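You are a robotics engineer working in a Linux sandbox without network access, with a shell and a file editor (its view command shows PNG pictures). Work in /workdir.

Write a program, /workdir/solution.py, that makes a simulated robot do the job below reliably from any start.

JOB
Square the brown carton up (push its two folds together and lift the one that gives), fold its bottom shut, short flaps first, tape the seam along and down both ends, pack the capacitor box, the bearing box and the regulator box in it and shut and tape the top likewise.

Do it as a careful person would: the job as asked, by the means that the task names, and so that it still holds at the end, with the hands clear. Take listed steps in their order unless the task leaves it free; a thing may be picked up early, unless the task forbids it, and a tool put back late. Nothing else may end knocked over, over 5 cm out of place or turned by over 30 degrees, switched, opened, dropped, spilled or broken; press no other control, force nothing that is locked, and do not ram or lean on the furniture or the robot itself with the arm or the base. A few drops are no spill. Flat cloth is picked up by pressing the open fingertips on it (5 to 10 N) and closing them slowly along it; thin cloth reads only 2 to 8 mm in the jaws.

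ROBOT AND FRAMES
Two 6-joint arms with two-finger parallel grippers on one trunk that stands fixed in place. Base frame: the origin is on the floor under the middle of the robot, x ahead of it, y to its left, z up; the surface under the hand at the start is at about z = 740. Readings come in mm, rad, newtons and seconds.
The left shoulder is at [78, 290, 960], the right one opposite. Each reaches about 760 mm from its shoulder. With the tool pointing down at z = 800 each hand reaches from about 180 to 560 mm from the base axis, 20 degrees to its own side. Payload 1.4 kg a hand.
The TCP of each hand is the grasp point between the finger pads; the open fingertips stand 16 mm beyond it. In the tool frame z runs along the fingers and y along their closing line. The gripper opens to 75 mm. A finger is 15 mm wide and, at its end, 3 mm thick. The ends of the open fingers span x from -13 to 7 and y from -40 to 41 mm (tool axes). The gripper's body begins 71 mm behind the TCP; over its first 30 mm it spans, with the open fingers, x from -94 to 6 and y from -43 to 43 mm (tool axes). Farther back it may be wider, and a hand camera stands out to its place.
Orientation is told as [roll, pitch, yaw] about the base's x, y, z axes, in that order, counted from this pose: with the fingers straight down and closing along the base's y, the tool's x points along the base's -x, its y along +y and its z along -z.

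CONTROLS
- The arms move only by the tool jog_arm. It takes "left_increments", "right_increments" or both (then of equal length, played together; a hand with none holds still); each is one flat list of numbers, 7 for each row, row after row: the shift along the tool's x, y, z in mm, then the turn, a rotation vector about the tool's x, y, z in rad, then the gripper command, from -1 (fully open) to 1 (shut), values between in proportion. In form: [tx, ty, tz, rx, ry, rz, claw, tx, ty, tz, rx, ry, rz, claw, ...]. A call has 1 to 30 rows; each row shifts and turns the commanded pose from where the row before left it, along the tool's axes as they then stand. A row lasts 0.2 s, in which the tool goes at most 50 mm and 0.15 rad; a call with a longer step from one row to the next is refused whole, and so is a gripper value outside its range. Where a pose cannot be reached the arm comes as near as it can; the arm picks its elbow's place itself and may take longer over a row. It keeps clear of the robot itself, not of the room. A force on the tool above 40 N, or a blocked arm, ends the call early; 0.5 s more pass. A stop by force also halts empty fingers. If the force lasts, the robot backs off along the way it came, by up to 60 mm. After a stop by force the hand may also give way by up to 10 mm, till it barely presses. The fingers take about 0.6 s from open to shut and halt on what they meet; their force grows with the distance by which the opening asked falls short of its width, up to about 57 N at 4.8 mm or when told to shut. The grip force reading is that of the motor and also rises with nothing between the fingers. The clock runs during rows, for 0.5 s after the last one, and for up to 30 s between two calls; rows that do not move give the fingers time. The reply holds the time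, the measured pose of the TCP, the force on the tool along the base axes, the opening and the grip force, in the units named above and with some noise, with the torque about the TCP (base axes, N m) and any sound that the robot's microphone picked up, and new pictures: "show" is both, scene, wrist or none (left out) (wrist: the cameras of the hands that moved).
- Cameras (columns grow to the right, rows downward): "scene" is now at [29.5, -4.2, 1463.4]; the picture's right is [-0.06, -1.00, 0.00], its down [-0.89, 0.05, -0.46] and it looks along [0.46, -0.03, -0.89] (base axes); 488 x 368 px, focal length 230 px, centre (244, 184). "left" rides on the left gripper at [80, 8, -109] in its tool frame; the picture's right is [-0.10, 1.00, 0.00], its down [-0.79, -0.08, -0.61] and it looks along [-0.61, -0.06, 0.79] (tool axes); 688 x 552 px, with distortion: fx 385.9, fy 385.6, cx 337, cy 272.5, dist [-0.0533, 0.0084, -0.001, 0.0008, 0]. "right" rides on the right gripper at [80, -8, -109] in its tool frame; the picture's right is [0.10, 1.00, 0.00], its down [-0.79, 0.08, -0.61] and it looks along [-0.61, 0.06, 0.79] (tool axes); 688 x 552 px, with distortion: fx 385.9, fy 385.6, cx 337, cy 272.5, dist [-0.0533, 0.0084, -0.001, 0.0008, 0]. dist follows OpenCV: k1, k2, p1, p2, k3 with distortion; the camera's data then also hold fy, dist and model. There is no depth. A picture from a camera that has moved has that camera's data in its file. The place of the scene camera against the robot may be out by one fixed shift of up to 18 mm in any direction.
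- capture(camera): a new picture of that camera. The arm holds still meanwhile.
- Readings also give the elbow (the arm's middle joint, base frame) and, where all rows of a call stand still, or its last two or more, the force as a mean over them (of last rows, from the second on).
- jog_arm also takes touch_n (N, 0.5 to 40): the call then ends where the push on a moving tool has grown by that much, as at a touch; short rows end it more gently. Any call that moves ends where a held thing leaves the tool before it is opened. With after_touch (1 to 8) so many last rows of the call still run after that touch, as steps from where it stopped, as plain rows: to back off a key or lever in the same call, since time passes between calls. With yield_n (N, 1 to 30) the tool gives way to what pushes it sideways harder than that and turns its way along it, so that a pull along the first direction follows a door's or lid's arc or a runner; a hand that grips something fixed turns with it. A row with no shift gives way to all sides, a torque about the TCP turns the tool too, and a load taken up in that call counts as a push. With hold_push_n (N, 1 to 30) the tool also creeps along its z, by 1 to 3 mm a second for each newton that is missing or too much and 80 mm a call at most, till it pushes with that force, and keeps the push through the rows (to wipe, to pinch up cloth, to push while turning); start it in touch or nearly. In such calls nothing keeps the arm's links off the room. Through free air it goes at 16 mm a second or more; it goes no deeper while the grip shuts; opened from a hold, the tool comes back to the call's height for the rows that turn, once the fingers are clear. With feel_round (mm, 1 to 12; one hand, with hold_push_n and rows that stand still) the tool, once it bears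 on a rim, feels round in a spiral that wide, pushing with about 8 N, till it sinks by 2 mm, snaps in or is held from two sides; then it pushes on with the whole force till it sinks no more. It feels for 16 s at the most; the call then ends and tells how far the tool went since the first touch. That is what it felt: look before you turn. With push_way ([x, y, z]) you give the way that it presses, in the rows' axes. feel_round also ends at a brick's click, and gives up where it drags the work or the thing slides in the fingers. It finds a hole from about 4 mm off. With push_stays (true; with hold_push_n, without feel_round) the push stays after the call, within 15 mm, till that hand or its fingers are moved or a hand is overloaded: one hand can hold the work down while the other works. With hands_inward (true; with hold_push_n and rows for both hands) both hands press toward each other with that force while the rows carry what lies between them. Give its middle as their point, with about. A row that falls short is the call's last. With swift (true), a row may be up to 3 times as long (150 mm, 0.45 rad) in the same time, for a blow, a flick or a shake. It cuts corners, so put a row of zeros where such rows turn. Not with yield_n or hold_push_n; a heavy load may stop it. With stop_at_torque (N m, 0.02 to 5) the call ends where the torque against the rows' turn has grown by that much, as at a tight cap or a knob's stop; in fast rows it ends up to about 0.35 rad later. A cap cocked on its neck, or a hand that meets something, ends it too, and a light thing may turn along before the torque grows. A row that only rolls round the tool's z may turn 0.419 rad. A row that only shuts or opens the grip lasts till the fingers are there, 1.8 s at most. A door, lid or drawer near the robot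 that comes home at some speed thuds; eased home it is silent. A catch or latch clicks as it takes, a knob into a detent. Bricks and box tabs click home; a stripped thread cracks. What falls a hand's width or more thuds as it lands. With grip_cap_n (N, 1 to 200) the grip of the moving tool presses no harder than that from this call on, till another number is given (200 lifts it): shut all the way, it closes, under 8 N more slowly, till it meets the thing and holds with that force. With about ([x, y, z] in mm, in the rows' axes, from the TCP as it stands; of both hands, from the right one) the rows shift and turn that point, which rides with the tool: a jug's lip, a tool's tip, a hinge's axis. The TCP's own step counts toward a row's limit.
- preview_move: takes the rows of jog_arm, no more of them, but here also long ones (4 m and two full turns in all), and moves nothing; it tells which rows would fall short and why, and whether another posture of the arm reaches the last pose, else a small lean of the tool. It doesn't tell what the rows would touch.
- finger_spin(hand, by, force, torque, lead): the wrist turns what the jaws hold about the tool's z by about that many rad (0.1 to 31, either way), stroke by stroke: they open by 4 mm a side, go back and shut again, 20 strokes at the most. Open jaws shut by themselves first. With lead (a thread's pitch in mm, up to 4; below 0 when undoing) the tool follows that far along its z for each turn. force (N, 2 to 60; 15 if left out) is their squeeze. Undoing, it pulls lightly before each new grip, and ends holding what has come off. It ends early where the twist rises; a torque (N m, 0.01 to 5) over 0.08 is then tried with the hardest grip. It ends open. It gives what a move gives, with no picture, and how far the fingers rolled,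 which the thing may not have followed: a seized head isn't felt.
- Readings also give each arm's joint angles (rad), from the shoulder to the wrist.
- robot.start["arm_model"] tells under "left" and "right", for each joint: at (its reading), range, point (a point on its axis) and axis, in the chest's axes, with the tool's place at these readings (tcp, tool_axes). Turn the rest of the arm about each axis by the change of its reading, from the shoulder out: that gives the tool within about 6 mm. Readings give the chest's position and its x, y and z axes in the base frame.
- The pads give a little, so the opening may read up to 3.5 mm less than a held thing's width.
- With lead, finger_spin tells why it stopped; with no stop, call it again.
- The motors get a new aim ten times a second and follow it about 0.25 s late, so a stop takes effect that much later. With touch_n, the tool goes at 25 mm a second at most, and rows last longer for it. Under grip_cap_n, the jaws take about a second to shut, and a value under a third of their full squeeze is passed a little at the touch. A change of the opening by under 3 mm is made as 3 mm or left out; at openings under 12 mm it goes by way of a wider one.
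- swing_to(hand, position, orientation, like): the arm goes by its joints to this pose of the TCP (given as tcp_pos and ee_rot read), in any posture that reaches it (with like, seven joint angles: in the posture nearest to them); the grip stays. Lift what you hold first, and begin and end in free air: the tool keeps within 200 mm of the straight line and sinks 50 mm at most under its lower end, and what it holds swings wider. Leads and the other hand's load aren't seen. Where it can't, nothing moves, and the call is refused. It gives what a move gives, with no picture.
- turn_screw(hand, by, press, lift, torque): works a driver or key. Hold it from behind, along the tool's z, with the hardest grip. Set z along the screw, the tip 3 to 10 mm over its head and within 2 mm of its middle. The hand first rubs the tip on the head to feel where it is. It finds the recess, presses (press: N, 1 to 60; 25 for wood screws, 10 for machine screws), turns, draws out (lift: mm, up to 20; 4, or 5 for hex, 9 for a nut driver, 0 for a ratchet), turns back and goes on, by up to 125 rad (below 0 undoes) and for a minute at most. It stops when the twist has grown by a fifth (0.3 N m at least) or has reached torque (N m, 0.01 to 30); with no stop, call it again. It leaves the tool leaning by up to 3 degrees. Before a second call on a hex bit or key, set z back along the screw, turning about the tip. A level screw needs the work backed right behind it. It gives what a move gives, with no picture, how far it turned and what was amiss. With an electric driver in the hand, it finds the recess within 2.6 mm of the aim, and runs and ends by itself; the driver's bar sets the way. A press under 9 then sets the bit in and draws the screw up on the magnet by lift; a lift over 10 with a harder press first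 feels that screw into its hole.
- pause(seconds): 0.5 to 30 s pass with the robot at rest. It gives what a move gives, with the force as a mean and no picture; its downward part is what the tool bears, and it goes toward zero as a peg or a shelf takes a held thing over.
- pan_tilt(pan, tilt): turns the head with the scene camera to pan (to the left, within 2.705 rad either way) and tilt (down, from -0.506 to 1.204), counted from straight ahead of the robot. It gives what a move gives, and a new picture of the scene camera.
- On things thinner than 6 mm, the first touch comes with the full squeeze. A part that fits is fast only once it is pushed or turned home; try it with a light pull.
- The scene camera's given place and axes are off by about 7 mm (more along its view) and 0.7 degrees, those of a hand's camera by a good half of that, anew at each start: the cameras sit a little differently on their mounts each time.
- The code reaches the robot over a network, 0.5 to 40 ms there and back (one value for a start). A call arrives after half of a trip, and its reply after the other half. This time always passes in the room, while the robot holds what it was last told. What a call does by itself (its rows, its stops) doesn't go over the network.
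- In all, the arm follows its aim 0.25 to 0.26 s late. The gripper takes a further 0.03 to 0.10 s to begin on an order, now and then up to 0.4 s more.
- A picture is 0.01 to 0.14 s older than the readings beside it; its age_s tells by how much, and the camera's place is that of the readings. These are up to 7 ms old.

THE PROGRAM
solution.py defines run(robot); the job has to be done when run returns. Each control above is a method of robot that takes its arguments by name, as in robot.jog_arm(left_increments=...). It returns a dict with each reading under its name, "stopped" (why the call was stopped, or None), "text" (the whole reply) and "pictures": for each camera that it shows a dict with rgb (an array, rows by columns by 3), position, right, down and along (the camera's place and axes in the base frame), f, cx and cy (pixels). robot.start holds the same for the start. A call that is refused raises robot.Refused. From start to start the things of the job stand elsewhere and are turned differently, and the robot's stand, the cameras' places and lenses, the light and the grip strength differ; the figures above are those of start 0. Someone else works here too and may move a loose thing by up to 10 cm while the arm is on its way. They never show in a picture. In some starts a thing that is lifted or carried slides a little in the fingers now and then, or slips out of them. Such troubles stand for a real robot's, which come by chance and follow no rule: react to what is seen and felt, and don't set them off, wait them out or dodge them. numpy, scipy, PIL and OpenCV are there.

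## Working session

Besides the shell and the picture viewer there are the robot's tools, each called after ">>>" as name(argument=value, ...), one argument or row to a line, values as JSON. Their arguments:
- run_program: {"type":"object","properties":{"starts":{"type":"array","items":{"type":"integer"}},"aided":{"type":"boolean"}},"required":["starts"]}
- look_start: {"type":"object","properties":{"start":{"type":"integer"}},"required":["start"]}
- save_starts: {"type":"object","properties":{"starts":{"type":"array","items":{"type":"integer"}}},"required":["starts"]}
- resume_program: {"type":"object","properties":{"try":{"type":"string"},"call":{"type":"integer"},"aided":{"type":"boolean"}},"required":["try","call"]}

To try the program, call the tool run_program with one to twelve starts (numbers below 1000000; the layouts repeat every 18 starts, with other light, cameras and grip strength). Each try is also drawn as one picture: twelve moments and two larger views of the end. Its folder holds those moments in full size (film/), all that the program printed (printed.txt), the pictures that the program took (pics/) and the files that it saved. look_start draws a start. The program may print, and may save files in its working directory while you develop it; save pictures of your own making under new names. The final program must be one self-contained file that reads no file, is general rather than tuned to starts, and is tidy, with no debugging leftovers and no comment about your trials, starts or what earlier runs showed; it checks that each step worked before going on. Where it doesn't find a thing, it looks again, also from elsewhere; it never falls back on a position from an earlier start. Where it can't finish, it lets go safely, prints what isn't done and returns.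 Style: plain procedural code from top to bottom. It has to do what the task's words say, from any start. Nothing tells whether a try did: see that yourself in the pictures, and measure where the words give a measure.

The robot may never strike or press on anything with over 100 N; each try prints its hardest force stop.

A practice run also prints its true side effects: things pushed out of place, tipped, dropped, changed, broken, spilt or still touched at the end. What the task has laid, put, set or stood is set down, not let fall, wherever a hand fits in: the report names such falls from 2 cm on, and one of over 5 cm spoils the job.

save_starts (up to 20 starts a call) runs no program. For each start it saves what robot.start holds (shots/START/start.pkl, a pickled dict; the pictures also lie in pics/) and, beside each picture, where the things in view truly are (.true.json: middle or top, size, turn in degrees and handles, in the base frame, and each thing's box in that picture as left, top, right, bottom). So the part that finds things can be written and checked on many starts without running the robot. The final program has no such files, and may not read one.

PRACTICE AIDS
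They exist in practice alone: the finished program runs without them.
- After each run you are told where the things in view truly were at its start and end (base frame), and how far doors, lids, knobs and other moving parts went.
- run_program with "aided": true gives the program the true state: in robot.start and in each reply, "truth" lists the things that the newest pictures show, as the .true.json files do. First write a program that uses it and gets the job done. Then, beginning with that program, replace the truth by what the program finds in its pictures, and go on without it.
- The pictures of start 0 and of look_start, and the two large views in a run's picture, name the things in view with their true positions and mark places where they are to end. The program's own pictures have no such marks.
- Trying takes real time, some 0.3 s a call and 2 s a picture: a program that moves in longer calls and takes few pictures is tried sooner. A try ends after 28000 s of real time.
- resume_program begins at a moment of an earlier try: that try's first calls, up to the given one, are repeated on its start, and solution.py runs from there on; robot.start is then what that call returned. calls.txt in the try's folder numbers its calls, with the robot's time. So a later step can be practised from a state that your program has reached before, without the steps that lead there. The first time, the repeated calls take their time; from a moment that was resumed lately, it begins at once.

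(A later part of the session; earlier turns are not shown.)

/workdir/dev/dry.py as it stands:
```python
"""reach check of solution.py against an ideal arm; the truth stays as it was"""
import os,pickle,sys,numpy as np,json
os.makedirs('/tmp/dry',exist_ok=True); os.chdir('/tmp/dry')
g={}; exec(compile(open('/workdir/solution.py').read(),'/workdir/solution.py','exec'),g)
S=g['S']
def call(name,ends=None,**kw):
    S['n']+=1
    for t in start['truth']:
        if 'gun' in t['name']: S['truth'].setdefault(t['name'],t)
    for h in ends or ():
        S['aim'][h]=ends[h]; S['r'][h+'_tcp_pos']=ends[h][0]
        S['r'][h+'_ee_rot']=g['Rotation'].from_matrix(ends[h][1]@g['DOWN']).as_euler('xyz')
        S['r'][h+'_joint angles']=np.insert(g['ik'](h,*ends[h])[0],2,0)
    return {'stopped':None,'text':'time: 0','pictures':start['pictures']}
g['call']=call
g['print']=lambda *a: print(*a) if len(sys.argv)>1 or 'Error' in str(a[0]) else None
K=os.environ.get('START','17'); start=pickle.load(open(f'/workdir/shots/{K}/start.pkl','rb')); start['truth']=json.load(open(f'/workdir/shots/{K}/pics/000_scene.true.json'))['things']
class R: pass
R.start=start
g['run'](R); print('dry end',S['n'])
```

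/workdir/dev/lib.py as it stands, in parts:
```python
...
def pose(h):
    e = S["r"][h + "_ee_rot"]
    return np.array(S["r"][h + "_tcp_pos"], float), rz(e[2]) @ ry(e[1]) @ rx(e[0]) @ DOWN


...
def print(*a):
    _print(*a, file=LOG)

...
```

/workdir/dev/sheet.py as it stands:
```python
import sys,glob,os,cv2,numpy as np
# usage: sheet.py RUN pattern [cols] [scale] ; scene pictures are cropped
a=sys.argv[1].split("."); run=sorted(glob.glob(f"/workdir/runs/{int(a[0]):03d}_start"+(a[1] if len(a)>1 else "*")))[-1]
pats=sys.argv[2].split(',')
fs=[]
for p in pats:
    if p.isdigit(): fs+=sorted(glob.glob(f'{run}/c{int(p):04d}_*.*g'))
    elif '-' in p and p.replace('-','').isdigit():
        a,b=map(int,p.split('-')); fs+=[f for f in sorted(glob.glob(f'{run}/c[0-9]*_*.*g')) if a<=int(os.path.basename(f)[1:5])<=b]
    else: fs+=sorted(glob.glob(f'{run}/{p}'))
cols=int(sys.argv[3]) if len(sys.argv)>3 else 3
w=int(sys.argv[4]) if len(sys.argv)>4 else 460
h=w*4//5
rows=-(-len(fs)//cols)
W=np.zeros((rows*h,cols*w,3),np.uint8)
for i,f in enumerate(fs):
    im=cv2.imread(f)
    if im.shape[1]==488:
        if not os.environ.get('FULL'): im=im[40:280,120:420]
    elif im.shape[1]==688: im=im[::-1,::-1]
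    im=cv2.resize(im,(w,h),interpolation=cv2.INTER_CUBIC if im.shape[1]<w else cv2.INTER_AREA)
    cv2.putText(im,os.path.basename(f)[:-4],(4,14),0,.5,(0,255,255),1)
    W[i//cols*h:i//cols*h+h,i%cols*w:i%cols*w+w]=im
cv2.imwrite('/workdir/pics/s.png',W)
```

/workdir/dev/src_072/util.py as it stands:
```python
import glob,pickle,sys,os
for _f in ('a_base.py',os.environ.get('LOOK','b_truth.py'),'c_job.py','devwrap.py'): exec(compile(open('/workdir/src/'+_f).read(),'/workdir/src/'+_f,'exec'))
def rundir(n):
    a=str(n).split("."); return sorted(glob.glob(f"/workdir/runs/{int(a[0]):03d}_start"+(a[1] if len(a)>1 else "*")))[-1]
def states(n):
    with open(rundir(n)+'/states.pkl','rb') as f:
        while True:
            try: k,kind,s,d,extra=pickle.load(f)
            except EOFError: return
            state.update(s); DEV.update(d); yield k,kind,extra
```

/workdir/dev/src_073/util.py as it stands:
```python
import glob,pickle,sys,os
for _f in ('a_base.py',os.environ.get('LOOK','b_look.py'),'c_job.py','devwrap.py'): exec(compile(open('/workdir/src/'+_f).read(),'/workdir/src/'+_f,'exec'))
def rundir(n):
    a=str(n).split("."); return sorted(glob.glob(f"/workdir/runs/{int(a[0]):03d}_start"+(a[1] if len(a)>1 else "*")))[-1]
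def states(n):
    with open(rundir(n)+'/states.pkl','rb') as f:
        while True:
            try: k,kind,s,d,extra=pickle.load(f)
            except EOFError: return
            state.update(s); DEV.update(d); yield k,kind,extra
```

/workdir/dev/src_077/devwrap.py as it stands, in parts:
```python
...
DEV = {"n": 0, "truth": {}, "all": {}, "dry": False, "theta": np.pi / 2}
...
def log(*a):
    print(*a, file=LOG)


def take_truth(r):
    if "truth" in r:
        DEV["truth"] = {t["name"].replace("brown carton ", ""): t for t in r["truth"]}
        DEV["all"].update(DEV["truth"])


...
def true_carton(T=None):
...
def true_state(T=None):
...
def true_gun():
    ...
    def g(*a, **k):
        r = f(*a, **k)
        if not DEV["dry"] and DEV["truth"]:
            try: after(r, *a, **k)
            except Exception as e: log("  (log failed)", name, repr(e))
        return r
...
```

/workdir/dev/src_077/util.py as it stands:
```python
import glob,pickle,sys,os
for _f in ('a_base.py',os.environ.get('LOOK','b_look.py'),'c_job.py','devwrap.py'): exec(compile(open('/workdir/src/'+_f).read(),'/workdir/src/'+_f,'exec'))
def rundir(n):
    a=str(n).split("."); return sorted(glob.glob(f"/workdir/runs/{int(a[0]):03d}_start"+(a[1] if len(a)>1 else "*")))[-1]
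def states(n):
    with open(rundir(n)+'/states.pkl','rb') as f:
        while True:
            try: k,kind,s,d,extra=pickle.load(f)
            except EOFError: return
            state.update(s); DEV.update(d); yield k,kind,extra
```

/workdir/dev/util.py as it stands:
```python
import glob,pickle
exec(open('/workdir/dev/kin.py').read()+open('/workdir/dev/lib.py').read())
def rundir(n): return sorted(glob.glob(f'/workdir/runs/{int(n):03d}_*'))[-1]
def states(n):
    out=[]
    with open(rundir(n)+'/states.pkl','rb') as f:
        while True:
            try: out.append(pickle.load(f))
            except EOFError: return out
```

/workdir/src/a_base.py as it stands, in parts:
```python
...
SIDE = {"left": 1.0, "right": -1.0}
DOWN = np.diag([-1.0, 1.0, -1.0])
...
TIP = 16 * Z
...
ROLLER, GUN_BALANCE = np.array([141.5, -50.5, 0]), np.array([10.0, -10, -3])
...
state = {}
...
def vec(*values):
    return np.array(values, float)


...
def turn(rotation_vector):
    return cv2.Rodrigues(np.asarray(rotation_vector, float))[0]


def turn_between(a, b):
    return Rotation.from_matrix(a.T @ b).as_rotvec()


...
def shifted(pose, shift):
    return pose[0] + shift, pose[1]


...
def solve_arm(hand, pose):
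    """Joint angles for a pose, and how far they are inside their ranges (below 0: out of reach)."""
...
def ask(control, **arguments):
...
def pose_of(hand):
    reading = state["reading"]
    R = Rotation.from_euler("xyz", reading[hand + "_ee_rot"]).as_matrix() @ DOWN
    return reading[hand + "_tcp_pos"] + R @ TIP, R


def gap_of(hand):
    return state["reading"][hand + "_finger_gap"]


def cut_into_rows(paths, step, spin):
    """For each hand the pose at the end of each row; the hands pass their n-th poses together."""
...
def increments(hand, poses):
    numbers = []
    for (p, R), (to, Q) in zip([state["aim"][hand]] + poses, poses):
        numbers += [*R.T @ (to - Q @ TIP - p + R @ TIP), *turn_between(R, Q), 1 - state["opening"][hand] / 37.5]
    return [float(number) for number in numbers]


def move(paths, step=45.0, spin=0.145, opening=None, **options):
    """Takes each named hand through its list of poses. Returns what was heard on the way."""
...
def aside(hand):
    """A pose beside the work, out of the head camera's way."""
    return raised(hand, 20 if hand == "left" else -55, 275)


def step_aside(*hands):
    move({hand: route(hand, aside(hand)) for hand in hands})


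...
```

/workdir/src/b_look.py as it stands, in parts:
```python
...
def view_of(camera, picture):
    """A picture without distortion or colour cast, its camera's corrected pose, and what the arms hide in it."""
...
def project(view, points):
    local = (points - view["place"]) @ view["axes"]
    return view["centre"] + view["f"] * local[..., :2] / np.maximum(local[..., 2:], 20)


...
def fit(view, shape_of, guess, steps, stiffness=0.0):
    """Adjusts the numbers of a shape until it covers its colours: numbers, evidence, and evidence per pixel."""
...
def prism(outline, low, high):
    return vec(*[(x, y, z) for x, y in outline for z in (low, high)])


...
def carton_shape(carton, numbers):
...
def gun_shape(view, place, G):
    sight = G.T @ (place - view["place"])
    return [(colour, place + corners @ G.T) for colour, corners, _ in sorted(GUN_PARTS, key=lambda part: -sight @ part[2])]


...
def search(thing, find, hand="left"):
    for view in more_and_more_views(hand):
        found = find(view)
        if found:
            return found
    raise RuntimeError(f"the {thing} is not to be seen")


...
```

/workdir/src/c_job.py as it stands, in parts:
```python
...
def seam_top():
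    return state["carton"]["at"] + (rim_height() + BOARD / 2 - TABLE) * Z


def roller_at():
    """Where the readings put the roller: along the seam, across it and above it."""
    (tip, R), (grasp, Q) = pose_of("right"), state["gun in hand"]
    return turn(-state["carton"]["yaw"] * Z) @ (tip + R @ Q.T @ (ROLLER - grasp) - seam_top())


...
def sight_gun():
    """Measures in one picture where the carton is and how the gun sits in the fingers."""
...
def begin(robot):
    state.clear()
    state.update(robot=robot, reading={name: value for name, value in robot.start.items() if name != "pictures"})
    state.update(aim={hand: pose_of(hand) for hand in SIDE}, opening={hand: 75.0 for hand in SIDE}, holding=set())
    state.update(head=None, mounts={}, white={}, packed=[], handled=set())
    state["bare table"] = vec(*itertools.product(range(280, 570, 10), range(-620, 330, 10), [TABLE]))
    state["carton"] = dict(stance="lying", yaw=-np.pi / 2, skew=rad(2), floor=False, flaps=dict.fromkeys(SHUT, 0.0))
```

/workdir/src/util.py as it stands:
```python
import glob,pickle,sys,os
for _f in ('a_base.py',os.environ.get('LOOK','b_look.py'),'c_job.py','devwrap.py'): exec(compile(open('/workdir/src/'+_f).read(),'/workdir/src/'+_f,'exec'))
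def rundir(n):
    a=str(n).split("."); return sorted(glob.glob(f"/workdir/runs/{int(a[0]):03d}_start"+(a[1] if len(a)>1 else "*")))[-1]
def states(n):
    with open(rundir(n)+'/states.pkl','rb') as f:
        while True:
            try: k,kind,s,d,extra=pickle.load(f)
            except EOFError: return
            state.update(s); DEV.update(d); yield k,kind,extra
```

```bash
cd /workdir/src; ../s 083; python3 /tmp/st.py 83; ../l 083 | grep -v " roll " | head -40; ls ../runs/083_start48/*.png; cat ../sheet.py 2>/dev/null | head -30 || true; ls ../dev | head -50
```

```text
#### 083_start48
 ## 253 ['heard: snap, rip']
 267 tape [11 32 33 31 32 33 32 30 32 30 42 28 26] [380 -256]
 267 !! the tape does not run from end to end | w=88 bb=90 bf=90 bl=90 [380 -256 866] yaw -54
 366 tape [31 32 32 31 33 32 31 32 31 30 40 31 26] [390 -241]
083 48 216 corner  89>102 lat far   1/ -2 35:   3/  3 -52:   7/  6 -68:   6/ 11 -102:   7/ 13 wall [9, 14, 21, 20, 18, 18, 16, 16] snap [253, 254, 255]
083 48 311 corner  85> 99 lat far  -6/-11 35:  -3/ -4 -52:   7/  4 -68:   4/  8 -102:   9/ 12 wall [10, 16, 16, 17] snap []
#### 083_start48
 204 == tape the bottom t=328 real=0 | w=87 bb=46 bf=41 bl=89 br=95 [397 -278 866] yaw -55
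 208 offset carton left [1 4 -9] [2 2 1] 0.82 [397 -278]
 213 pressed [-0.9 -3.1 -4.7] | w=87 bb=88 bf=90 bl=90 br=95 [396 -278 866] yaw -55
 215 sighted 0.53 | w=87 bb=88 bf=90 bl=90 br=95 [396 -278 866] yaw -55 roller [155 -0 18] lean -9 true [152 -1 28]
 ## 253 ['heard: snap, rip']
 ## 260 ['heard: snap']
 267 tape [11 32 33 31 32 33 32 30 32 30 42 28 26] [380 -256]
 267 !! the tape does not run from end to end | w=88 bb=90 bf=90 bl=90 [380 -256 866] yaw -54
 294 offset tape gun right [2 -10 -11] [-4 -1 4] 0.74 [407 -265]
 298 gun held [-1 2 -9]
 303 offset carton left [2 3 -9] [3 2 -1] 0.96 [407 -265]
 308 pressed [-1.6 -4.8 -4.7] | w=88 bb=90 bf=90 bl=90 [407 -267 866] yaw -53
 310 sighted 0.54 | w=88 bb=90 bf=90 bl=90 [407 -267 866] yaw -53 roller [151 6 18] lean -9 true [145 4 30]
 ## 336 ['heard: rip, rip']
 ## 359 ['heard: snap']
 366 tape [31 32 32 31 33 32 31 32 31 30 40 31 26] [390 -241]
 366 == lay the tape gun down after the bottom t=546 real=324 | w=88 bb=90 bf=90 bl=90 [390 -241 866] yaw -50
../runs/083_start48/c0205_scene.png
../runs/083_start48/c0207_scene.png
../runs/083_start48/c0208_left.png
../runs/083_start48/c0215_scene.png
../runs/083_start48/c0239_scene.png
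../runs/083_start48/c0240_left.png
../runs/083_start48/c0241_right.png
../runs/083_start48/c0266_scene.png
../runs/083_start48/c0267_scene.png
../runs/083_start48/c0276_scene.png
../runs/083_start48/c0284_scene.png
../runs/083_start48/c0285_scene.png
../runs/083_start48/c0287_scene.png
../runs/083_start48/c0291_scene.png
../runs/083_start48/c0292_scene.png
../runs/083_start48/c0294_right.png
../runs/083_start48/c0302_scene.png
../runs/083_start48/c0303_left.png
../runs/083_start48/c0310_scene.png
../runs/083_start48/c0342_scene.png
../runs/083_start48/c0343_left.png
../runs/083_start48/c0344_right.png
../runs/083_start48/c0365_scene.png
../runs/083_start48/c0366_scene.png
../runs/083_start48/film.png
coll.py
dry.py
e1.py
e10.py
e11.py
e12.py
e13.py
e14.py
e15.py
e16.py
e17.py
e18.py
e19.py
e2.py
e20.py
e21.py
e22.py
e23.py
e24.py
e25.py
e3.py
e4.py
e5.py
e6.py
e7.py
e8.py
e9.py
kin.py
lib.py
lib0.py
mk
s1.py
s2.py
s3.py
sheet.py
src_072
src_073
src_077
steps.py
t1.py
util.py
```

```bash
cd /workdir/runs/083_start48; python3 -c "
import cv2,numpy as np
a=cv2.resize(cv2.imread('c0239_scene.png')[60:280,180:454],(688,552),interpolation=cv2.INTER_CUBIC)
cv2.imwrite('/tmp/s.png',np.hstack([a,cv2.imread('c0240_left.png'),cv2.imread('c0241_right.png')]))"
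```

```text
(no output)
```

View /tmp/s.png

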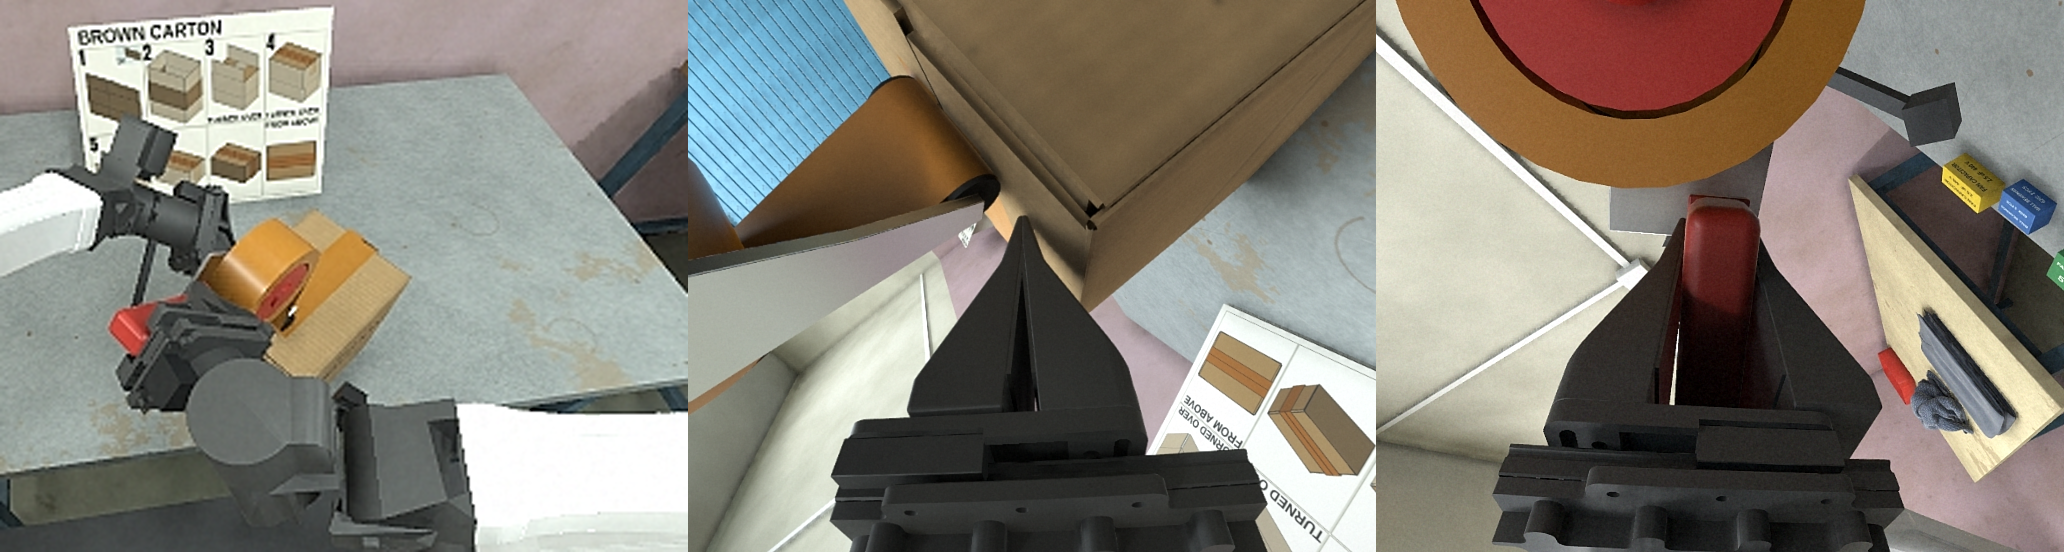

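```bash
cd /workdir/src; cat vt.py; cat > /tmp/sg.py <<'E'
exec(open('/workdir/src/util.py').read())
import copy
def true_roller():
    c,C,th=true_carton(); B=np.array([C[:,0],np.cross(Z,C[:,0]),Z]); g=true_gun()
    return B@(g[0]+g[1]@ROLLER-c-52*Z)
def joint(view,stiff):
    (tip, R), (grasp, Q), carton = pose_of("right"), state["gun in hand"], state["carton"]
    G = R @ Q.T
    roller = tip + G @ (ROLLER - grasp)
    roller[2] = seam_top()[2] + 12
    strip = prism(itertools.product((-60, 113), (-24, 24)), 0, 0.1)
    def shape(n):
        H = turn(n[5:]) @ G
        return (carton_shape(carton, (*n[:3], carton["skew"])) + [("tape", strip @ turn(n[2] * Z).T + (*n[:2], seam_top()[2]))]
                + gun_shape(view, roller + (*n[3:5], 0) - H @ ROLLER, H))
    n, _, share = fit(view, shape, vec(*carton["at"][:2], carton["yaw"], 0, 0, 0, 0, 0), vec(7, 7, 0.04, 7, 7, 0.06, 0.06, 0.06), stiff)
    return turn(-n[2]*Z)@(roller+(*n[3:5],0)-(*n[:2],seam_top()[2])), n, share, shape(n)
note=lambda *a:None
for run in sys.argv[1:]:
  for k,kind,extra in states(run):
    if kind=='capture' and 'scene' in extra and 'gun in hand' in state and DEV['step'].startswith('tape') and np.linalg.norm(roller_at()-(-68,0,10))<35:
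        pic=dict(extra['scene'],rgb=cv2.imread(f"{rundir(run)}/c{k:04d}_scene.png")[:,:,::-1].copy())
        view=view_of('scene',pic); look=lambda c:view
        t=true_roller(); b=roller_at(); T=true_state()
        out=[]
        for st in (0.0005,0.002):
            j,n,share,shape=joint(view,st); out+=[j.round(),(n[:2]-T['at'][:2]).round(),np.degrees(n[2]-T['yaw']).round(1),round(share,2)]
        im=np.clip(view['rgb']*170,0,255).astype(np.uint8)[:,:,::-1].copy()
        for c,corners in shape: cv2.polylines(im,[cv2.convexHull(project(view,corners).astype(np.int32))],True,(255,0,0),1)
        cv2.imwrite(f'/tmp/j{run}_{k}.png',cv2.resize(im[200:480,420:760],None,fx=2,fy=2))
        try: sight_gun(); s=roller_at().round()
        except RuntimeError as e: s=str(e)
        print(run,k,'true',t.round(),'belief',b.round(),'old',s,'joint',*out)
E
python3 /tmp/sg.py 83
```

```text
import os; 
exec(open('/workdir/src/util.py').read()); DEV['quiet']=1
def pics(run,cams=('scene',)):
    W={}
    for k,kind,extra in states(run):
        if kind in('capture','pan_tilt'):
            for c,p in extra.items():
                if c in cams:
                    p=dict(p,rgb=cv2.imread(f'{rundir(run)}/c{k:04d}_{c}.png')[:,:,::-1].copy())
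                    if int(str(run).split('.')[0])<73:
                        state['white']=W; state['mounts']=MOUNTS; state['handled']=set()
                        if 't' not in W:
                            state['bare table']=vec(*itertools.product(range(280, 570, 10), range(-620, 330, 10), [TABLE]))
                            if c=='scene': find_table(view_of(c,p)); W['t']=state['table']
                        state['table']=W.get('t')
                    if 'carton' in state:
                        state['carton'].setdefault('floor',state['carton'].get('taped',False))
                        if state['carton']['stance']=='flat': state['carton']['stance']='lying'
                    yield k,c,p
MOUNTS={}
tiles=[]
def tile(view,shape,text='',size=320,pad=.15,colour=None):
    im=(cv2.cvtColor(view['hsv'],cv2.COLOR_HSV2BGR)*140).clip(0,255).astype(np.uint8)
    if colour: im=cv2.cvtColor((evidence(view,colour)*127+128).astype(np.uint8),cv2.COLOR_GRAY2BGR)
    P=[project(view,c) for _,c in shape]; A=np.vstack(P).clip(0,im.shape[1::-1]); m=(A.min(0)+A.max(0))/2; r=np.ptp(A,axis=0).max()*(.5+pad)+1; s=size/2/r
    im=cv2.warpAffine(im,np.array([[s,0,size/2-s*m[0]],[0,s,size/2-s*m[1]]]),(size,size),flags=cv2.INTER_CUBIC)
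    for p in P: cv2.polylines(im,[cv2.convexHull((((p-m)*s+size/2)*16).clip(-1e6,1e6).astype(np.int32))],True,(0,255,0),1,cv2.LINE_AA,4)
    cv2.putText(im,text,(3,13),0,.45,(255,255,0),1); tiles.append(im)
def sheet(cols=5):
    T=tiles+[tiles[0]*0]*(-len(tiles)%cols); cv2.imwrite('/workdir/pics/s.png',np.vstack([np.hstack(T[i:i+cols]) for i in range(0,len(T),cols)]))
def mount_from_truth(run):
    MOUNTS.clear(); k,c,p=next(pics(run)); v=view_of(c,p); P=[];Q=[]
    for n in BOXES: t=DEV['all'][n]; P.append(vec(*t['centre'][:2],TABLE)); Q.append(project(v,box_in(v,n)[0]))
    t=DEV['all'].get('red tape gun')
    if t and gun_in(v): P.append(vec(*t['centre'])); Q.append(project(v,gun_in(v)[0]))
    sp=vec([9],[.008])
    def mis(u):
        s,t=sp*u.reshape(2,3); return np.r_[(project(dict(v,place=v['place']+v['axes']@s,axes=v['axes']@turn(t)),vec(*P))-Q).ravel(),u]
    MOUNTS['scene']=sp*least_squares(mis,np.zeros(6)).x.reshape(2,3)
  v carton 239 inverted [ 22.  20. -16.   6.]
83 239 true [-66.  11.  13.] belief [-73.  -0.  15.] old [-62. -36.  11.] joint [-62.   8.  12.] [-3. 10.] -0.8 0.54 [-62.   7.  12.] [-3. 10.] -1.1 0.54
  v carton 342 inverted [11. 18. -9.  5.]
83 342 true [-63.   7.  14.] belief [-71.  -2.  15.] old [-62. -25.  12.] joint [-59.   3.  12.] [-3. 11.] -1.9 0.55 [-61.  -1.  12.] [-1. 10.] -2.2 0.55
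```

```bash
cd /tmp; python3 -c "
import cv2,numpy as np
cv2.imwrite('/tmp/s.png',np.hstack([cv2.imread('j83_239.png'),cv2.imread('j83_342.png')]))"
```

```text
(no output)
```

View /tmp/s.png

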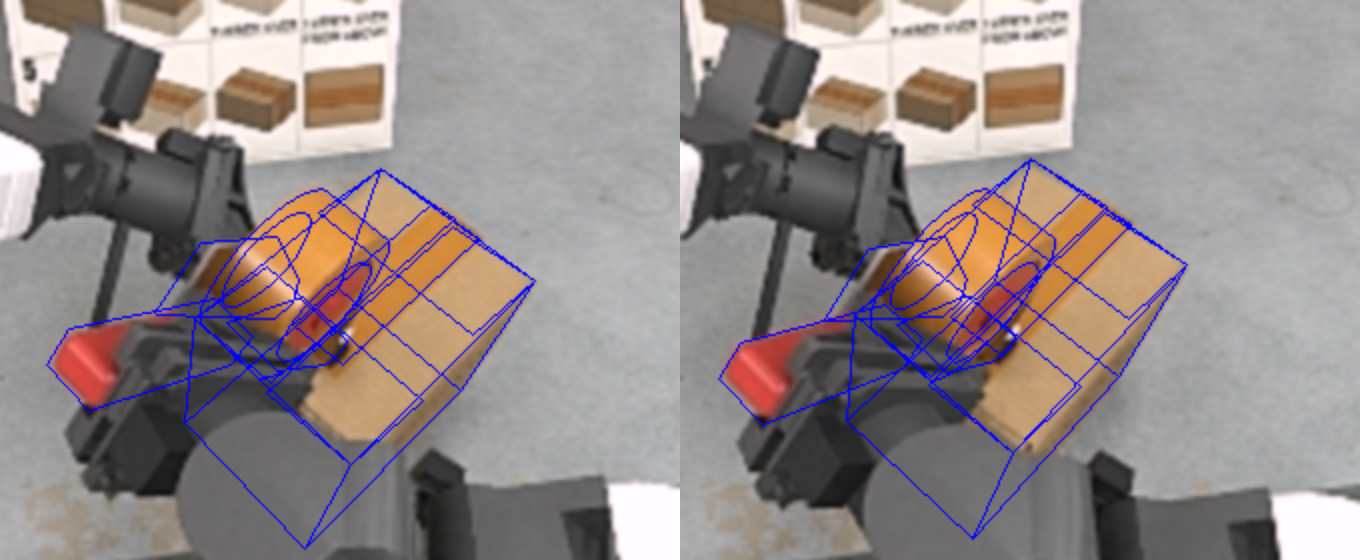

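```bash
cd /workdir/src; ./rl 083 245 258; echo; ./rl 082.52 215 222; echo;  ./rl 082.45 288 297; echo; ./rl 082.50 244 254; grep -n "slide\|reach" dry.py | head -20; ../l 082.51 | sed -n '/slide the carton back after the bottom/,/lay the carton on/p' | cut -c1-260
```

```text
 245 [-102 15 54 0 4] [-2 -1 0] [380 -256] r [-97 7 17] 53 t [-97 13 13]
 246 [-110 15 54 0 4] [-2 -1 0] [380 -256] r [-107 7 17] 53 t [-106 12 12]
 247 [-118 15 54 0 4] [-2 -3 0] [380 -256] r [-123 10 10] 51 t [-121 13 6]
 248 [-126 15 54 0 4] [-2 -4 0] [380 -256] r [-135 10 0] 50 t [-135 15 -5]
 249 [-140 -14 60 0 0] [0 -1 -4] [380 -256] r [-138 4 -8] 59 t [-136 9 -14]
 250 [-140 -14 60 0 0] [1 0 -7] [380 -256] r [-135 6 -9] 59 t [-136 12 -15]
 251 [-139 -14 60 3 0] [1 4 -10] [380 -256] r [-125 3 -8] 61 t [-125 9 -12]
 252 [-139 -14 60 3 0] [1 5 -11] [380 -256] r [-125 5 -12] 61 t [-125 14 -16]
 253 [-129 -20 60 5 0] [1 2 -8] snap, rip [380 -256] r [-124 12 -24] 59 t [-124 21 -27]
 254 [-129 -20 60 5 0] [1 -0 -4] snap, rip [380 -256] r [-124 11 -24] 59 t [-125 20 -28]
 255 [-129 -20 60 5 0] [1 -1 -1] snap, rip [380 -256] r [-124 8 -24] 59 t [-123 18 -26]
 256 [-127 -31 60 5 0] [1 -1 -5] [380 -256] r [-124 8 -25] 59 t [-124 18 -28]
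 257 [-127 -31 60 5 0] [1 -1 -7] [380 -256] r [-124 8 -28] 59 t [-124 16 -30]
 258 [-127 -43 60 5 0] [1 -2 -6] [380 -256] r [-124 8 -42] 58 t [-125 16 -46]

 215 [-111 -23 60 5 0] [4 -0 -7] rip [396 -270] r [-107 12 -21] 59 t [-125 13 -25]
 216 [-110 -34 60 5 0] [4 -2 -8] [396 -270] r [-107 11 -33] 58 t [-125 12 -37]
 217 [-110 -46 60 5 0] [4 -3 -7] rip [396 -270] r [-108 11 -46] 58 t [-124 12 -50]
 218 [-112 -52 44 4 0] [4 -4 -6] snap [396 -270] r [-107 11 -54] 44 t [-125 14 -54]
 219 [-147 50 25 0 0] [2 -8 -7] [396 -270] r [-141 14 52] 24 t [-157 16 57]

 288 [-108 -25 60 0 0] [2 -4 -6] [409 -246] r [-112 4 -19] 59 t [-129 -6 -14]
 289 [-108 -25 60 0 0] [2 -4 -7] [409 -246] r [-109 1 -24] 59 t [-127 -9 -20]
 290 [-107 -25 60 3 0] [2 -4 -7] [409 -246] r [-106 -2 -24] 60 t [-125 -12 -19]
 291 [-103 -31 60 5 0] [2 -3 -9] rip [409 -246] r [-105 -1 -27] 59 t [-126 -11 -24]
 292 [-102 -42 60 5 0] [2 -4 -9] [409 -246] r [-105 1 -42] 59 t [-124 -9 -38]
 293 [-102 -54 60 5 0] [2 -5 -9] rip [409 -246] r [-106 1 -53] 59 t [-124 -9 -49]
 294 [-105 -59 44 4 0] [2 -5 -7] [409 -246] r [-106 0 -62] 44 t [-125 -2 -52]
 295 [-105 -62 36 4 0] [2 -6 -6] snap [409 -246] r [-110 2 -63] 36 t [-129 1 -51]
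 296 [-140 50 25 0 0] [1 -8 -8] [409 -246] r [-140 3 54] 25 t [-153 2 69]

 244 [-126 10 54 0 4] [-2 -1 -1] [430 -249] r [-133 -1 1] 52 t [-124 4 2]
 245 [-133 -19 60 0 0] [1 -3 -3] [430 -249] r [-137 0 -14] 59 t [-129 3 -12]
 246 [-133 -19 60 0 0] [3 -4 -3] [430 -249] r [-134 -3 -18] 59 t [-126 3 -15]
 247 [-134 -19 60 3 0] [3 -4 -3] rip [430 -249] r [-132 -3 -18] 59 t [-127 3 -16]
 248 [-132 -25 60 5 0] [3 -4 -5] [430 -249] r [-132 -3 -21] 58 t [-126 4 -18]
 249 [-131 -36 60 5 0] [3 -5 -6] rip [430 -249] r [-132 -3 -34] 59 t [-125 4 -29]
 250 [-131 -48 60 5 0] [3 -5 -6] rip [430 -249] r [-132 -3 -47] 59 t [-126 3 -44]
 251 [-133 -53 44 4 0] [3 -7 -6] [430 -249] r [-132 -0 -53] 43 t [-125 5 -53]
 252 [-133 -56 36 4 0] [3 -11 -9] snap [430 -249] r [-133 2 -51] 35 t [-129 5 -53]
 253 [-168 50 25 0 0] [2 -10 -7] [430 -249] r [-165 -4 49] 24 t [-157 -3 45]
1:"""kinematic dry run of solution.py: reach margins, gaps between arms, to the pole, table, leaflet and the carton"""
16:    if fr.f_code.co_name=='slide_carton' and 'at' in L: c.update(L['site'])
52:                q,m=solve_arm(h,P[h]); low('reach',m*100,h+str(q.round(1))); A[h]=a=arm_spheres(h,q,state['opening'][h])
75:lim=dict(guncarton=35,reach=5,pole=35,table=12,leaf=25,arms=35,carton=10)
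 303 == slide the carton back after the bottom t=442 real=553 | w=88 bb=90 bf=90 bl=95 br=98 tf=2 [425 -261 867] yaw -54
 ## 307 ['right hand out of reach, approached as far as the arm can: row 10 (row 10: joint 4 at its end (1 is at the shoulder); short by 6.0 mm and 0.035 rad)']
 307 !! a move was stopped (out of reach) | w=88 bb=90 bf=90 bl=95 br=98 [423 -259 867] yaw -54
 ## 319 ['right hand out of reach, approached as far as the arm can: row 9 (row 9: joint 4 at its end (1 is at the shoulder); short by 9.0 mm and 0.07 rad)']
 319 !! a move was stopped (out of reach) | w=88 bb=90 bf=90 bl=94 br=98 [378 -344 867] yaw -91
 336 == lay the carton on its side t=494 real=592 | w=88 bl=94 br=98 [430 -73 866] yaw -91
```

```bash
cd /workdir/src; sed -n 1,226p c_job.py
```

```text
# ---------------------------------------------------------------- the small boxes

def carton_walls():
    """Place, direction and size of each wall of the standing carton, as high as its flaps rise."""
    carton, (along, across) = state["carton"], carton_axes()
    height = rim_height() - TABLE + FLAP * np.cos(rad(min(carton["flaps"].values())))
    return [(carton["at"] + side * offset / 2, carton["yaw"], (*size, height)) for side in (1, -1)
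            for offset, size in ((LENGTH * along, (BOARD, WIDTH)), (WIDTH * across, (LENGTH, BOARD)))
            if carton["stance"] != "lying"]


def box_grasp(name):
    """The most upright grasp that is within reach and clear of the other things: pose and span, or None."""
    place, yaw, size = state["boxes"][name]
    obstacles = carton_walls() + [box for other, box in state["boxes"].items() if other != name]
    choices = []
    for quarter, tilt, twist in itertools.product(range(4), range(-40, 31, 10), (0, -12, 12)):
        span = size[1 - quarter % 2]
        along = turn((yaw + quarter * np.pi / 2 + rad(twist)) * Z) @ X
        R = axes(blend(-Z, along, -tilt), along)
        pose = place + max(12, size[2] - 18) * Z - (5 + tilt / 5) * along, R
        if span < 55 and reachable("left", pose, 0.13):
            spheres = hand_spheres("left", pose, span + 25)
            room = min([clearance(spheres, *obstacle) for obstacle in obstacles] + [12])
            cost = abs(tilt) + 2 * abs(twist) - 5 * room + abs(solve_arm("left", pose)[0][5])
            choices.append((cost, pose, span))
    return min(choices, key=lambda choice: choice[0])[1:] if choices else None


def above(hand, pose, height):
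    return leaned_into_reach(hand, shifted(pose, height * Z))


def draw_nearer(name):
    """Drags a box that no grasp reaches toward the shoulder, with the fingertips on its top."""
    top = state["boxes"][name][0] + state["boxes"][name][2] * Z
    out = unit((top - (60, 300, 0)) * (1, 1, 0))
    pose = leaned_into_reach("left", (top + 5 * out, axes(-Z, -out)))
    press = -3 * Z
    move({"left": route("left", above("left", pose, 50))}, opening=15)
    move({"left": [loaded("left", pose, press), loaded("left", shifted(pose, -90 * out), press),
                   shifted(pose, 60 * Z - 90 * out)]}, step=15)
    step_aside("left")
    locate_boxes()


def take_box(name):
    """Picks a box up with the left hand and notes the grasp in the box's own frame."""
    for _ in range(3):
        if not box_grasp(name):
            draw_nearer(name)
    grasp, expected = box_grasp(name), state["boxes"][name][0]
    require(grasp, f"the {name} cannot be reached")
    move({"left": route("left", above("left", grasp[0], 100), above("left", grasp[0], 55))}, opening=75)
    seen = box_in(look("left"), name, expected[2])
    require(seen and np.linalg.norm(seen[0] - expected) < 30, f"the {name} was moved")
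    state["boxes"][name] = seen
    pose, span = box_grasp(name) or grasp
    move({"left": route("left", above("left", pose, 45)) + [pose]}, step=25, opening=span + 25)
    settle("left", pose, 4)
    take_hold("left", name, span, BOX_GRIP)
    note("held", name)
    place, yaw, size = state["boxes"].pop(name)
    state["handled"].add(name)
    state["box in hand"] = name, size, turn(-yaw * Z) @ (pose_of("left")[0] - place), turn(-yaw * Z) @ pose[1]
    move({"left": [above("left", pose_of("left"), 80)]})


def release_box(spare):
    grip("left", min(75, gap_of("left") + spare), grip_cap_n=200)
    state["handled"].discard(state.pop("box in hand")[0])


def stock_place():
    """A free place on the table to the left of the work."""
    def merit(place):
        room = min([np.linalg.norm(place - box[0]) for box in state["boxes"].values()] + [105])
        return room + 3 * min(inside_table(place), 45)

    return max((vec(x, y, TABLE) for x in range(280, 510, 10) for y in np.arange(STOCK_EDGE + 20, 420, 10)), key=merit)


def stock_box():
    """Sets the box in the hand down where it is out of the way and can be taken from straight above."""
    name, size, tip, R = state["box in hand"]
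    place, now = stock_place(), solve_arm("left", state["aim"]["left"])[0]
    choices = []
    for yaw in rad(np.arange(0, 360, 15)):
        pose = place + turn(yaw * Z) @ tip - 2 * Z, turn(yaw * Z) @ R
        fits = reachable("left", pose, 0.12) and reachable("left", shifted(pose, 50 * Z), 0.12)
        choices.append((3 * abs(np.sin(yaw)) + 0.3 * abs(solve_arm("left", pose)[0] - now).max() - 10 * fits, yaw, pose))
    _, yaw, pose = min(choices, key=lambda choice: choice[0])
    move({"left": route("left", above("left", pose, 70)) + [shifted(pose, 25 * Z), shifted(pose, 10 * Z), pose]})
    release_box(22)
    move({"left": [above("left", pose, 80)]})
    state["boxes"][name] = place, yaw, size


def boxes_in_the_way():
    locate_boxes()
    return [name for name, (place, _, _) in sorted(state["boxes"].items(), key=lambda item: -item[1][0][1])
            if place[1] < STOCK_EDGE or np.hypot(place[0] - 60, place[1] - 300) > 470]


def clear_work_place():
    for name in boxes_in_the_way():
        take_box(name)
        stock_box()
    step_aside("left")
    require(not boxes_in_the_way(), "a box is still in the way")


# ---------------------------------------------------------------- opening the carton

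def carton_axes():
    """Level directions: along the carton to the right, and across it away from the robot."""
    along = turn(state["carton"]["yaw"] * Z) @ X
    return along, np.cross(Z, along)


def poker(hand, point, along, lean):
    """Shut fingers that lean along the carton with their tip at the point."""
    return leaned_into_reach(hand, (point, axes(blend(-Z, along, lean), np.cross(along, Z))))


def at_folds(middle, along, spare, height, force=0.0, press=0.0):
    left, right = (middle + reach * along + height * Z for reach in (-LENGTH / 2 - spare, LENGTH / 2 + WIDTH + spare))
    return {"left": loaded("left", poker("left", left, along, 10), force * along - press * Z),
            "right": loaded("right", poker("right", right, along, 0), -force * along - press / 2 * Z)}


def together(*stations):
    return {hand: [station[hand] for station in stations] for hand in stations[0]}


def slide_flat():
    """Takes the flat carton between two fingertips at its folds and slides it in front of the robot."""
    middle, (along, _) = state["carton"]["at"], carton_axes()
    goal = vec(432, -50, TABLE)
    move({hand: route(hand, pose) for hand, pose in at_folds(middle, along, 16, 70).items()}, opening=0)
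    move(together(at_folds(middle, along, 16, 22)))
    confirm_carton()
    move(together(at_folds(middle, along, 16, -2, 0, 4)), step=7)
    move(together(*(at_folds(middle + t * (goal - middle), unit(along * (1 - t) - Y * t), 0, -2, 7, 4)
                    for t in (0, 0, 0.2, 0.4, 0.6, 0.8, 1))), step=15)
    lag = goal[0] - (pose_of("left")[0] + pose_of("right")[0])[0] / 2
    move(together(at_folds(goal + lag * X, -Y, 0, -2, 7, 4)), step=15)
    state["carton"].update(at=goal, yaw=-np.pi / 2)


def square_up():
    """Pushes the two folds together and lifts the right one over, past square, so that the creases keep."""
    look_at_carton()
    if state["carton"]["skew"] > rad(40):
        return
    slide_flat()
    along, stop, start = -Y, pose_of("left")[0], pose_of("right")[0]

    def station(force, angle, lean, other=-15, spare=0):
        fold = start + WIDTH * (blend(along, Z, angle) - along) + (spare + state["opening"]["right"] / 2) * along
        return {"left": loaded("left", poker("left", stop, along, lean), force * along - 5 * Z),
                "right": loaded("right", poker("right", fold, along, other), force * unit(stop - fold) - 4 * (angle < 2) * Z)}

    def span_after(*stations):
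        move(together(*(station(*numbers) for numbers in stations)), step=10, spin=0.07)
        note("span", np.linalg.norm(pose_of("left")[0] - pose_of("right")[0]) - gap_of("right") / 2)
        return np.linalg.norm(pose_of("left")[0] - pose_of("right")[0]) - gap_of("right") / 2

    # Leaning, with its outer fingertip on the table, the right hand has the inner one at the very crease.
    for opening in (13, 9, 16, 12, 6):
        move(together(station(0, 1, 10, -10, 3), station(0, 3, 10, -25, 14)), step=20)
        grip("right", opening)
        require(span_after((0, 1, 10, -25, 12), (6, 1, 10, -25)) > LENGTH + WIDTH - 25, "the folds were missed")
        flat = span_after((7, 22, 10, -25))
        span_after((24, 22, 10, -25))
        if span_after((8, 22, 12, -25), (8, 32, 18, -20)) < flat - 7:
            break
        span_after((6, 1, 10, -25))
    else:
        require(False, "the folds did not give")
    span_after((6, 38, 30), (4, 45, 40), (3, 60, 50), (2, 75, 62), (3, 90, 62), (3, 105, 62), (3, 120, 62), (3, 132, 62))
    last = station(0, 68, 45, -10, 12)
    away = {"left": poker("left", stop - 40 * along + 70 * Z, along, 30),
            "right": poker("right", last["right"][0] + 50 * along + 40 * Z, along, 0)}
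    move(together(station(0, 110, 62), station(0, 90, 62), station(0, 75, 55), last, away), step=20, spin=0.1)
    step_aside("left", "right")

    look_at_carton()
    require(state["carton"]["skew"] > rad(40), "the carton did not open")


def stand_up(stance, goal, yaw):
    """Pinches the upper near flap of the lying carton and stands the carton on its far side."""
    look_at_carton("lying", stance)
    carton, (along, across) = state["carton"], carton_axes()
    if carton["stance"] == stance:
        return
    wall = WIDTH * blend(along, Z, np.degrees(carton["skew"]))
    start = carton["at"] + wall + 5 * Z - 89 * across
    R = axes(blend(across, -Z, 8), along)
    move({"right": route("right", (start - 30 * across + 130 * Z, R))
          + [(start - 52 * across + height * Z, R) for height in (60, 10)]}, opening=75)
    confirm_carton()
    move({"right": [(start, R)]}, step=20)
    take_hold("right", "flap", BOARD)
    edge = carton["at"] + (HEIGHT / 2 + (FLAP if stance == "inverted" else BOARD / 2)) * across
    foot = goal - turn(-np.pi / 2 * along) @ wall / 2 - BOARD * across

    def tipped(angle, lag=0):
        way = min(angle / 70, 1)
        pivot = edge + way * (foot - edge) + (12 * np.sin(np.pi * way) + 6 * np.sin(2 * rad(angle))) * Z
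        swing = turn(way * (yaw - carton["yaw"]) * Z)
        tip = pivot + turn(-rad(angle) * along) @ (start - edge)
        return goal + swing @ (tip - goal), swing @ turn(-rad(angle - lag) * along) @ R

    move({"right": [tipped(angle) for angle in (14, 28, 42, 56, 70)]}, step=25, spin=0.1)
    move({"right": [tipped(80, 4), tipped(90, 14)]}, step=12)
    note("tipped")
    grip("right", 60)
    move({"right": [shifted(tipped(90, 35), 80 * Z)]})
    step_aside("right")
    look_at_carton("lying", stance)
    require(carton["stance"] == stance, "the carton does not stand")
```

```bash
cd /workdir/src; cat > /tmp/a.py <<'E'
exec(open('/workdir/src/util.py').read())
a,b=map(int,sys.argv[2].split('-'))
for k,kind,extra in states(sys.argv[1]):
    if a<=k<=b and kind=='jog_arm':
        print(k,*[f"{h} {(pose_of(h)[0]-state['aim'][h][0]).round()} {np.degrees(turn_between(state['aim'][h][1],pose_of(h)[1])).round()} q{solve_arm(h,pose_of(h))[0].round(1)} g{gap_of(h)}" for h in SIDE])
E
cat > /tmp/a2.py <<'E'
exec(open('/workdir/src/util.py').read())
a,b=map(int,sys.argv[2].split('-'))
prev=None
for k,kind,extra in states(sys.argv[1]):
    if prev and a<=prev[0]<=b:
        P=prev[1]
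        print(prev[0],*[f"{h} {(P[h][0]-state['aim'][h][0]).round()} {np.degrees(turn_between(state['aim'][h][1],P[h][1])).round()} m{solve_arm(h,P[h])[1]:.2f}" for h in SIDE])
    prev=k,{h:pose_of(h) for h in SIDE}
E
python3 /tmp/a2.py 82.51 305-318; python3 /tmp/a2.py 82.53 212-218;  python3 /tmp/a.py 82.53 216-218
```

```text
305 left [-0. -1.  9.] [0. 0. 0.] m0.49 right [ 3. -3.  6.] [ 1. -0. -1.] m0.14
306 left [-0. -1.  9.] [0. 0. 0.] m0.49 right [ 3. -3.  6.] [ 1. -0. -1.] m0.14
307 left [0. 0. 0.] [0. 0. 0.] m0.49 right [0. 0. 0.] [0. 0. 0.] m0.13
308 left [-0. -0. -0.] [0. 0. 0.] m0.49 right [0. 0. 0.] [0. 0. 0.] m0.13
309 left [-0.  0. -0.] [0. 0. 0.] m0.49 right [ 4. -5. -1.] [ 1.  0. -0.] m0.15
310 left [ 5. -5.  5.] [ 2. -0. -0.] m0.49 right [-4.  5. -4.] [-3.  2.  3.] m0.08
311 left [ 1.  3. -5.] [-1. -1.  0.] m0.49 right [ 5. -6. -2.] [-1.  1.  2.] m0.11
312 left [ 19. -22.  27.] [ 8. -1. -1.] m0.47 right [-13.  20.  25.] [ 3. 10. -1.] m0.09
313 left [ 19. -22.  39.] [ 9. -1. -2.] m0.44 right [-13.  20.  24.] [ 3. 10. -1.] m0.09
314 left [ 20. -21.  39.] [ 9. -1. -2.] m0.44 right [-13.  20.  24.] [ 3. 10. -1.] m0.09
315 left [ 16. -16.  37.] [10. -1. -2.] m0.44 right [-13.  20.  24.] [ 3. 10. -1.] m0.09
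316 left [ 17. -16.  36.] [10. -1. -2.] m0.44 right [-13.  20.  24.] [ 3. 10. -1.] m0.09
317 left [  3. -19. -51.] [ 8. -3. -5.] m0.62 right [-13.  20.  24.] [ 3. 10. -1.] m0.09
318 left [  3. -19. -51.] [ 8. -3. -5.] m0.62 right [-13.  20.  24.] [ 3. 10. -1.] m0.09
212 left [ 38. -67. 119.] [  1. -22.  -1.] m0.42 right [ -4.  -4. -29.] [1. 3. 4.] m0.54
213 left [ 38. -67. 119.] [  1. -22.  -1.] m0.42 right [ -4.  -3. -23.] [1. 3. 4.] m0.53
214 left [ 38. -67. 119.] [  1. -23.  -1.] m0.43 right [ -5.   0. -26.] [-0.  4.  5.] m0.57
215 left [ 38. -68. 119.] [  1. -23.  -1.] m0.43 right [-10.   3. -20.] [-0.  3.  5.] m0.56
216 left [  9. -10.  23.] [-0. -4. -0.] m0.40 right [-10.   3. -20.] [-0.  3.  5.] m0.56
216 left [ 47. -78. 142.] [  1. -27.  -1.] q[1.  0.8 1.  0.3 1.6 0. ] g50.3 right [-10.   3. -20.] [-0.  3.  5.] q[-0.7  0.2  2.   0.   0.6 -0.6] g21.8
217 left [ 13. -15.  33.] [-0. -7. -0.] q[1.  0.8 1.  0.3 1.6 0. ] g62.4 right [-10.   3. -20.] [-0.  3.  5.] q[-0.7  0.2  2.   0.   0.6 -0.6] g21.8
```

```bash
cd /workdir/src; grep -l "left the tool" ../runs/0[78]*/log.txt | head; grep -h "##" ../runs/0[78]*/log.txt | grep -v heard | cut -c1-230 | sed 's/[0-9.]\+/N/g' | sort | uniq -c | sort -rn | head -20
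cat > /tmp/x.py <<'E'
def run(robot):
    begin(robot); take_truth(robot.start)
    def show(t,h="left"):
        log(t,(pose_of(h)[0]-state['aim'][h][0]).round(1),np.degrees(turn_between(state['aim'][h][1],pose_of(h)[1])).round(1),state['reading']['time'])
    def swing(h,pose):
        r=ask("swing_to",hand=h,position=list(map(float,pose[0]-pose[1]@TIP)),orientation=list(map(float,Rotation.from_matrix(pose[1]@DOWN.T).as_euler("xyz"))))
        state['aim'][h]=pose; log(r['text'][:200].replace('\n',' | '))
    def wiggle(t):
        for d in (40*Z,-40*Z,40*Y,-40*Y):
            move({"left":[shifted(aside("left"),d*0.5),aside("left")]}); show(t)
    step_aside("left","right"); show("aside"); wiggle("w0")
    p=aside("left")
    rows=cut_into_rows({"left":[shifted(p,300*Z)]},45,.14)["left"]
    r=ask("jog_arm",left_increments=increments("left",rows))
    n=int(re.search(r"row (\d+)",r['text'])[1]); state['aim']['left']=rows[n-1]; show("oor vs row")
    move({"left":[p]}); show("back")
    swing("left",p); show("swung"); wiggle("w1")
    swing("left",p); show("swung same"); wiggle("w2")
E
EXTRA=/tmp/x.py NODRY=1 ./mk
```

```text
../runs/073_start38/log.txt
../runs/073_start41/log.txt
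../runs/074_start40/log.txt
../runs/074_start41/log.txt
../runs/075_start38/log.txt
../runs/075_start40/log.txt
../runs/078_start44/log.txt
      8   ## N ['stopped in row N (left hand): the held thing left the tool; the commanded pose is now the measured one']
      4   ## N ['the left forearm leant on something, up to N N']
      3   ## N ['right hand out of reach, approached as far as the arm can: row N (row N: joint N at its end (N is at the shoulder); short by N mm and N rad)']
      2   ## N ['left hand out of reach, approached as far as the arm can: row N (row N: the arm is stretched; short by N mm and N rad)']
      2   ## N ["left hand out of reach, approached as far as the arm can: row N (row N: the arm would meet the robot's body; short by N mm and N rad)"]
      1   ## N ['stopped in row N (right hand): the held thing left the tool; the commanded pose is now the measured one']
      1   ## N ["right hand out of reach, approached as far as the arm can: row N (row N: the arm would meet the robot's body; short by N mm and N rad)"]
      1   ## N ["left hand out of reach, approached as far as the arm can: row N (row N: the arm can't take that pose from this posture; short by N mm and N rad)"]
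```

>>> run_program(
  starts=[0],
  aided=true,
)

```text
start 0: the program ran to its end; ended at 18 s after 17 calls; force stops 0; side effects: none; picture: runs/084_start0/film.png
truly, at the start (base frame, mm): brown carton middle [332.0, -89.0, 742.0], turned -85.0 degrees; capacitor box middle [369.0, 84.0, 758.0], turned -72.0 degrees; brown carton inside top [288.0, -93.0, 818.0], turned -85.0 degrees; bearing box middle [536.0, 183.0, 754.0], turned 44.0 degrees; regulator box middle [416.0, 187.0, 762.0], turned 102.0 degrees; brown carton left wall middle [329.0, -54.0, 748.0], turned to 2.0 degrees (shut 90.0, open 0.0); brown carton left bottom flap middle [245.0, -62.0, 748.0], turned to 0.0 degrees (shut 90.0, open 0.0); brown carton front bottom flap middle [244.0, -97.0, 742.0], turned to 0.0 degrees (shut 90.0, open 0.0); brown carton back wall middle [346.0, -238.0, 751.0], turned to 178.0 degrees (shut 90.0, open 0.0); brown carton left top flap middle [414.0, -46.0, 748.0], turned to 0.0 degrees (shut 90.0, open 0.0); brown carton back bottom flap middle [257.0, -246.0, 751.0], turned to 0.0 degrees (shut 90.0, open 0.0); brown carton front top flap middle [421.0, -81.0, 742.0], turned to 0.0 degrees (shut 90.0, open 0.0); brown carton back top flap middle [434.0, -230.0, 751.0], turned to 0.0 degrees (shut 90.0, open 0.0); red tape gun middle [426.0, -434.0, 769.0], turned 14.0 degrees; carton leaflet middle [723.0, -225.0, 873.0], turned -96.0 degrees
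truly, at the end (base frame, mm): brown carton middle [332.0, -89.0, 742.0], turned -85.0 degrees; capacitor box middle [369.0, 84.0, 758.0], turned -72.0 degrees; brown carton inside top [288.0, -93.0, 818.0], turned -85.0 degrees; bearing box middle [536.0, 183.0, 754.0], turned 44.0 degrees; regulator box middle [416.0, 187.0, 762.0], turned 102.0 degrees; red tape gun middle [426.0, -434.0, 769.0], turned 14.0 degrees; brown carton back bottom flap middle [257.0, -246.0, 751.0], turned to 0.0 degrees (shut 90.0, open 0.0); brown carton back wall middle [346.0, -238.0, 751.0], turned to 178.0 degrees (shut 90.0, open 0.0)
truly, parts that move: brown carton left wall turns from 90 (shut) to 0 (open) degrees: 2 at the start, 2 to 2 on the way, 2 at the end; brown carton left bottom flap turns from 90 (shut) to 0 (open) degrees: 0 at the start, 0 to 0 on the way, 0 at the end; brown carton front bottom flap turns from 90 (shut) to 0 (open) degrees: 0 at the start, 0 to 0 on the way, 0 at the end; brown carton back wall turns from 90 (shut) to 0 (open) degrees: 178 at the start, 178 to 178 on the way, 178 at the end; brown carton left top flap turns from 90 (shut) to 0 (open) degrees: 0 at the start, 0 to 0 on the way, 0 at the end; brown carton back bottom flap turns from 90 (shut) to 0 (open) degrees: 0 at the start, 0 to 0 on the way, 0 at the end; brown carton front top flap turns from 90 (shut) to 0 (open) degrees: 0 at the start, 0 to 0 on the way, 0 at the end; brown carton back top flap turns from 90 (shut) to 0 (open) degrees: 0 at the start, 0 to 0 on the way, 0 at the end
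```

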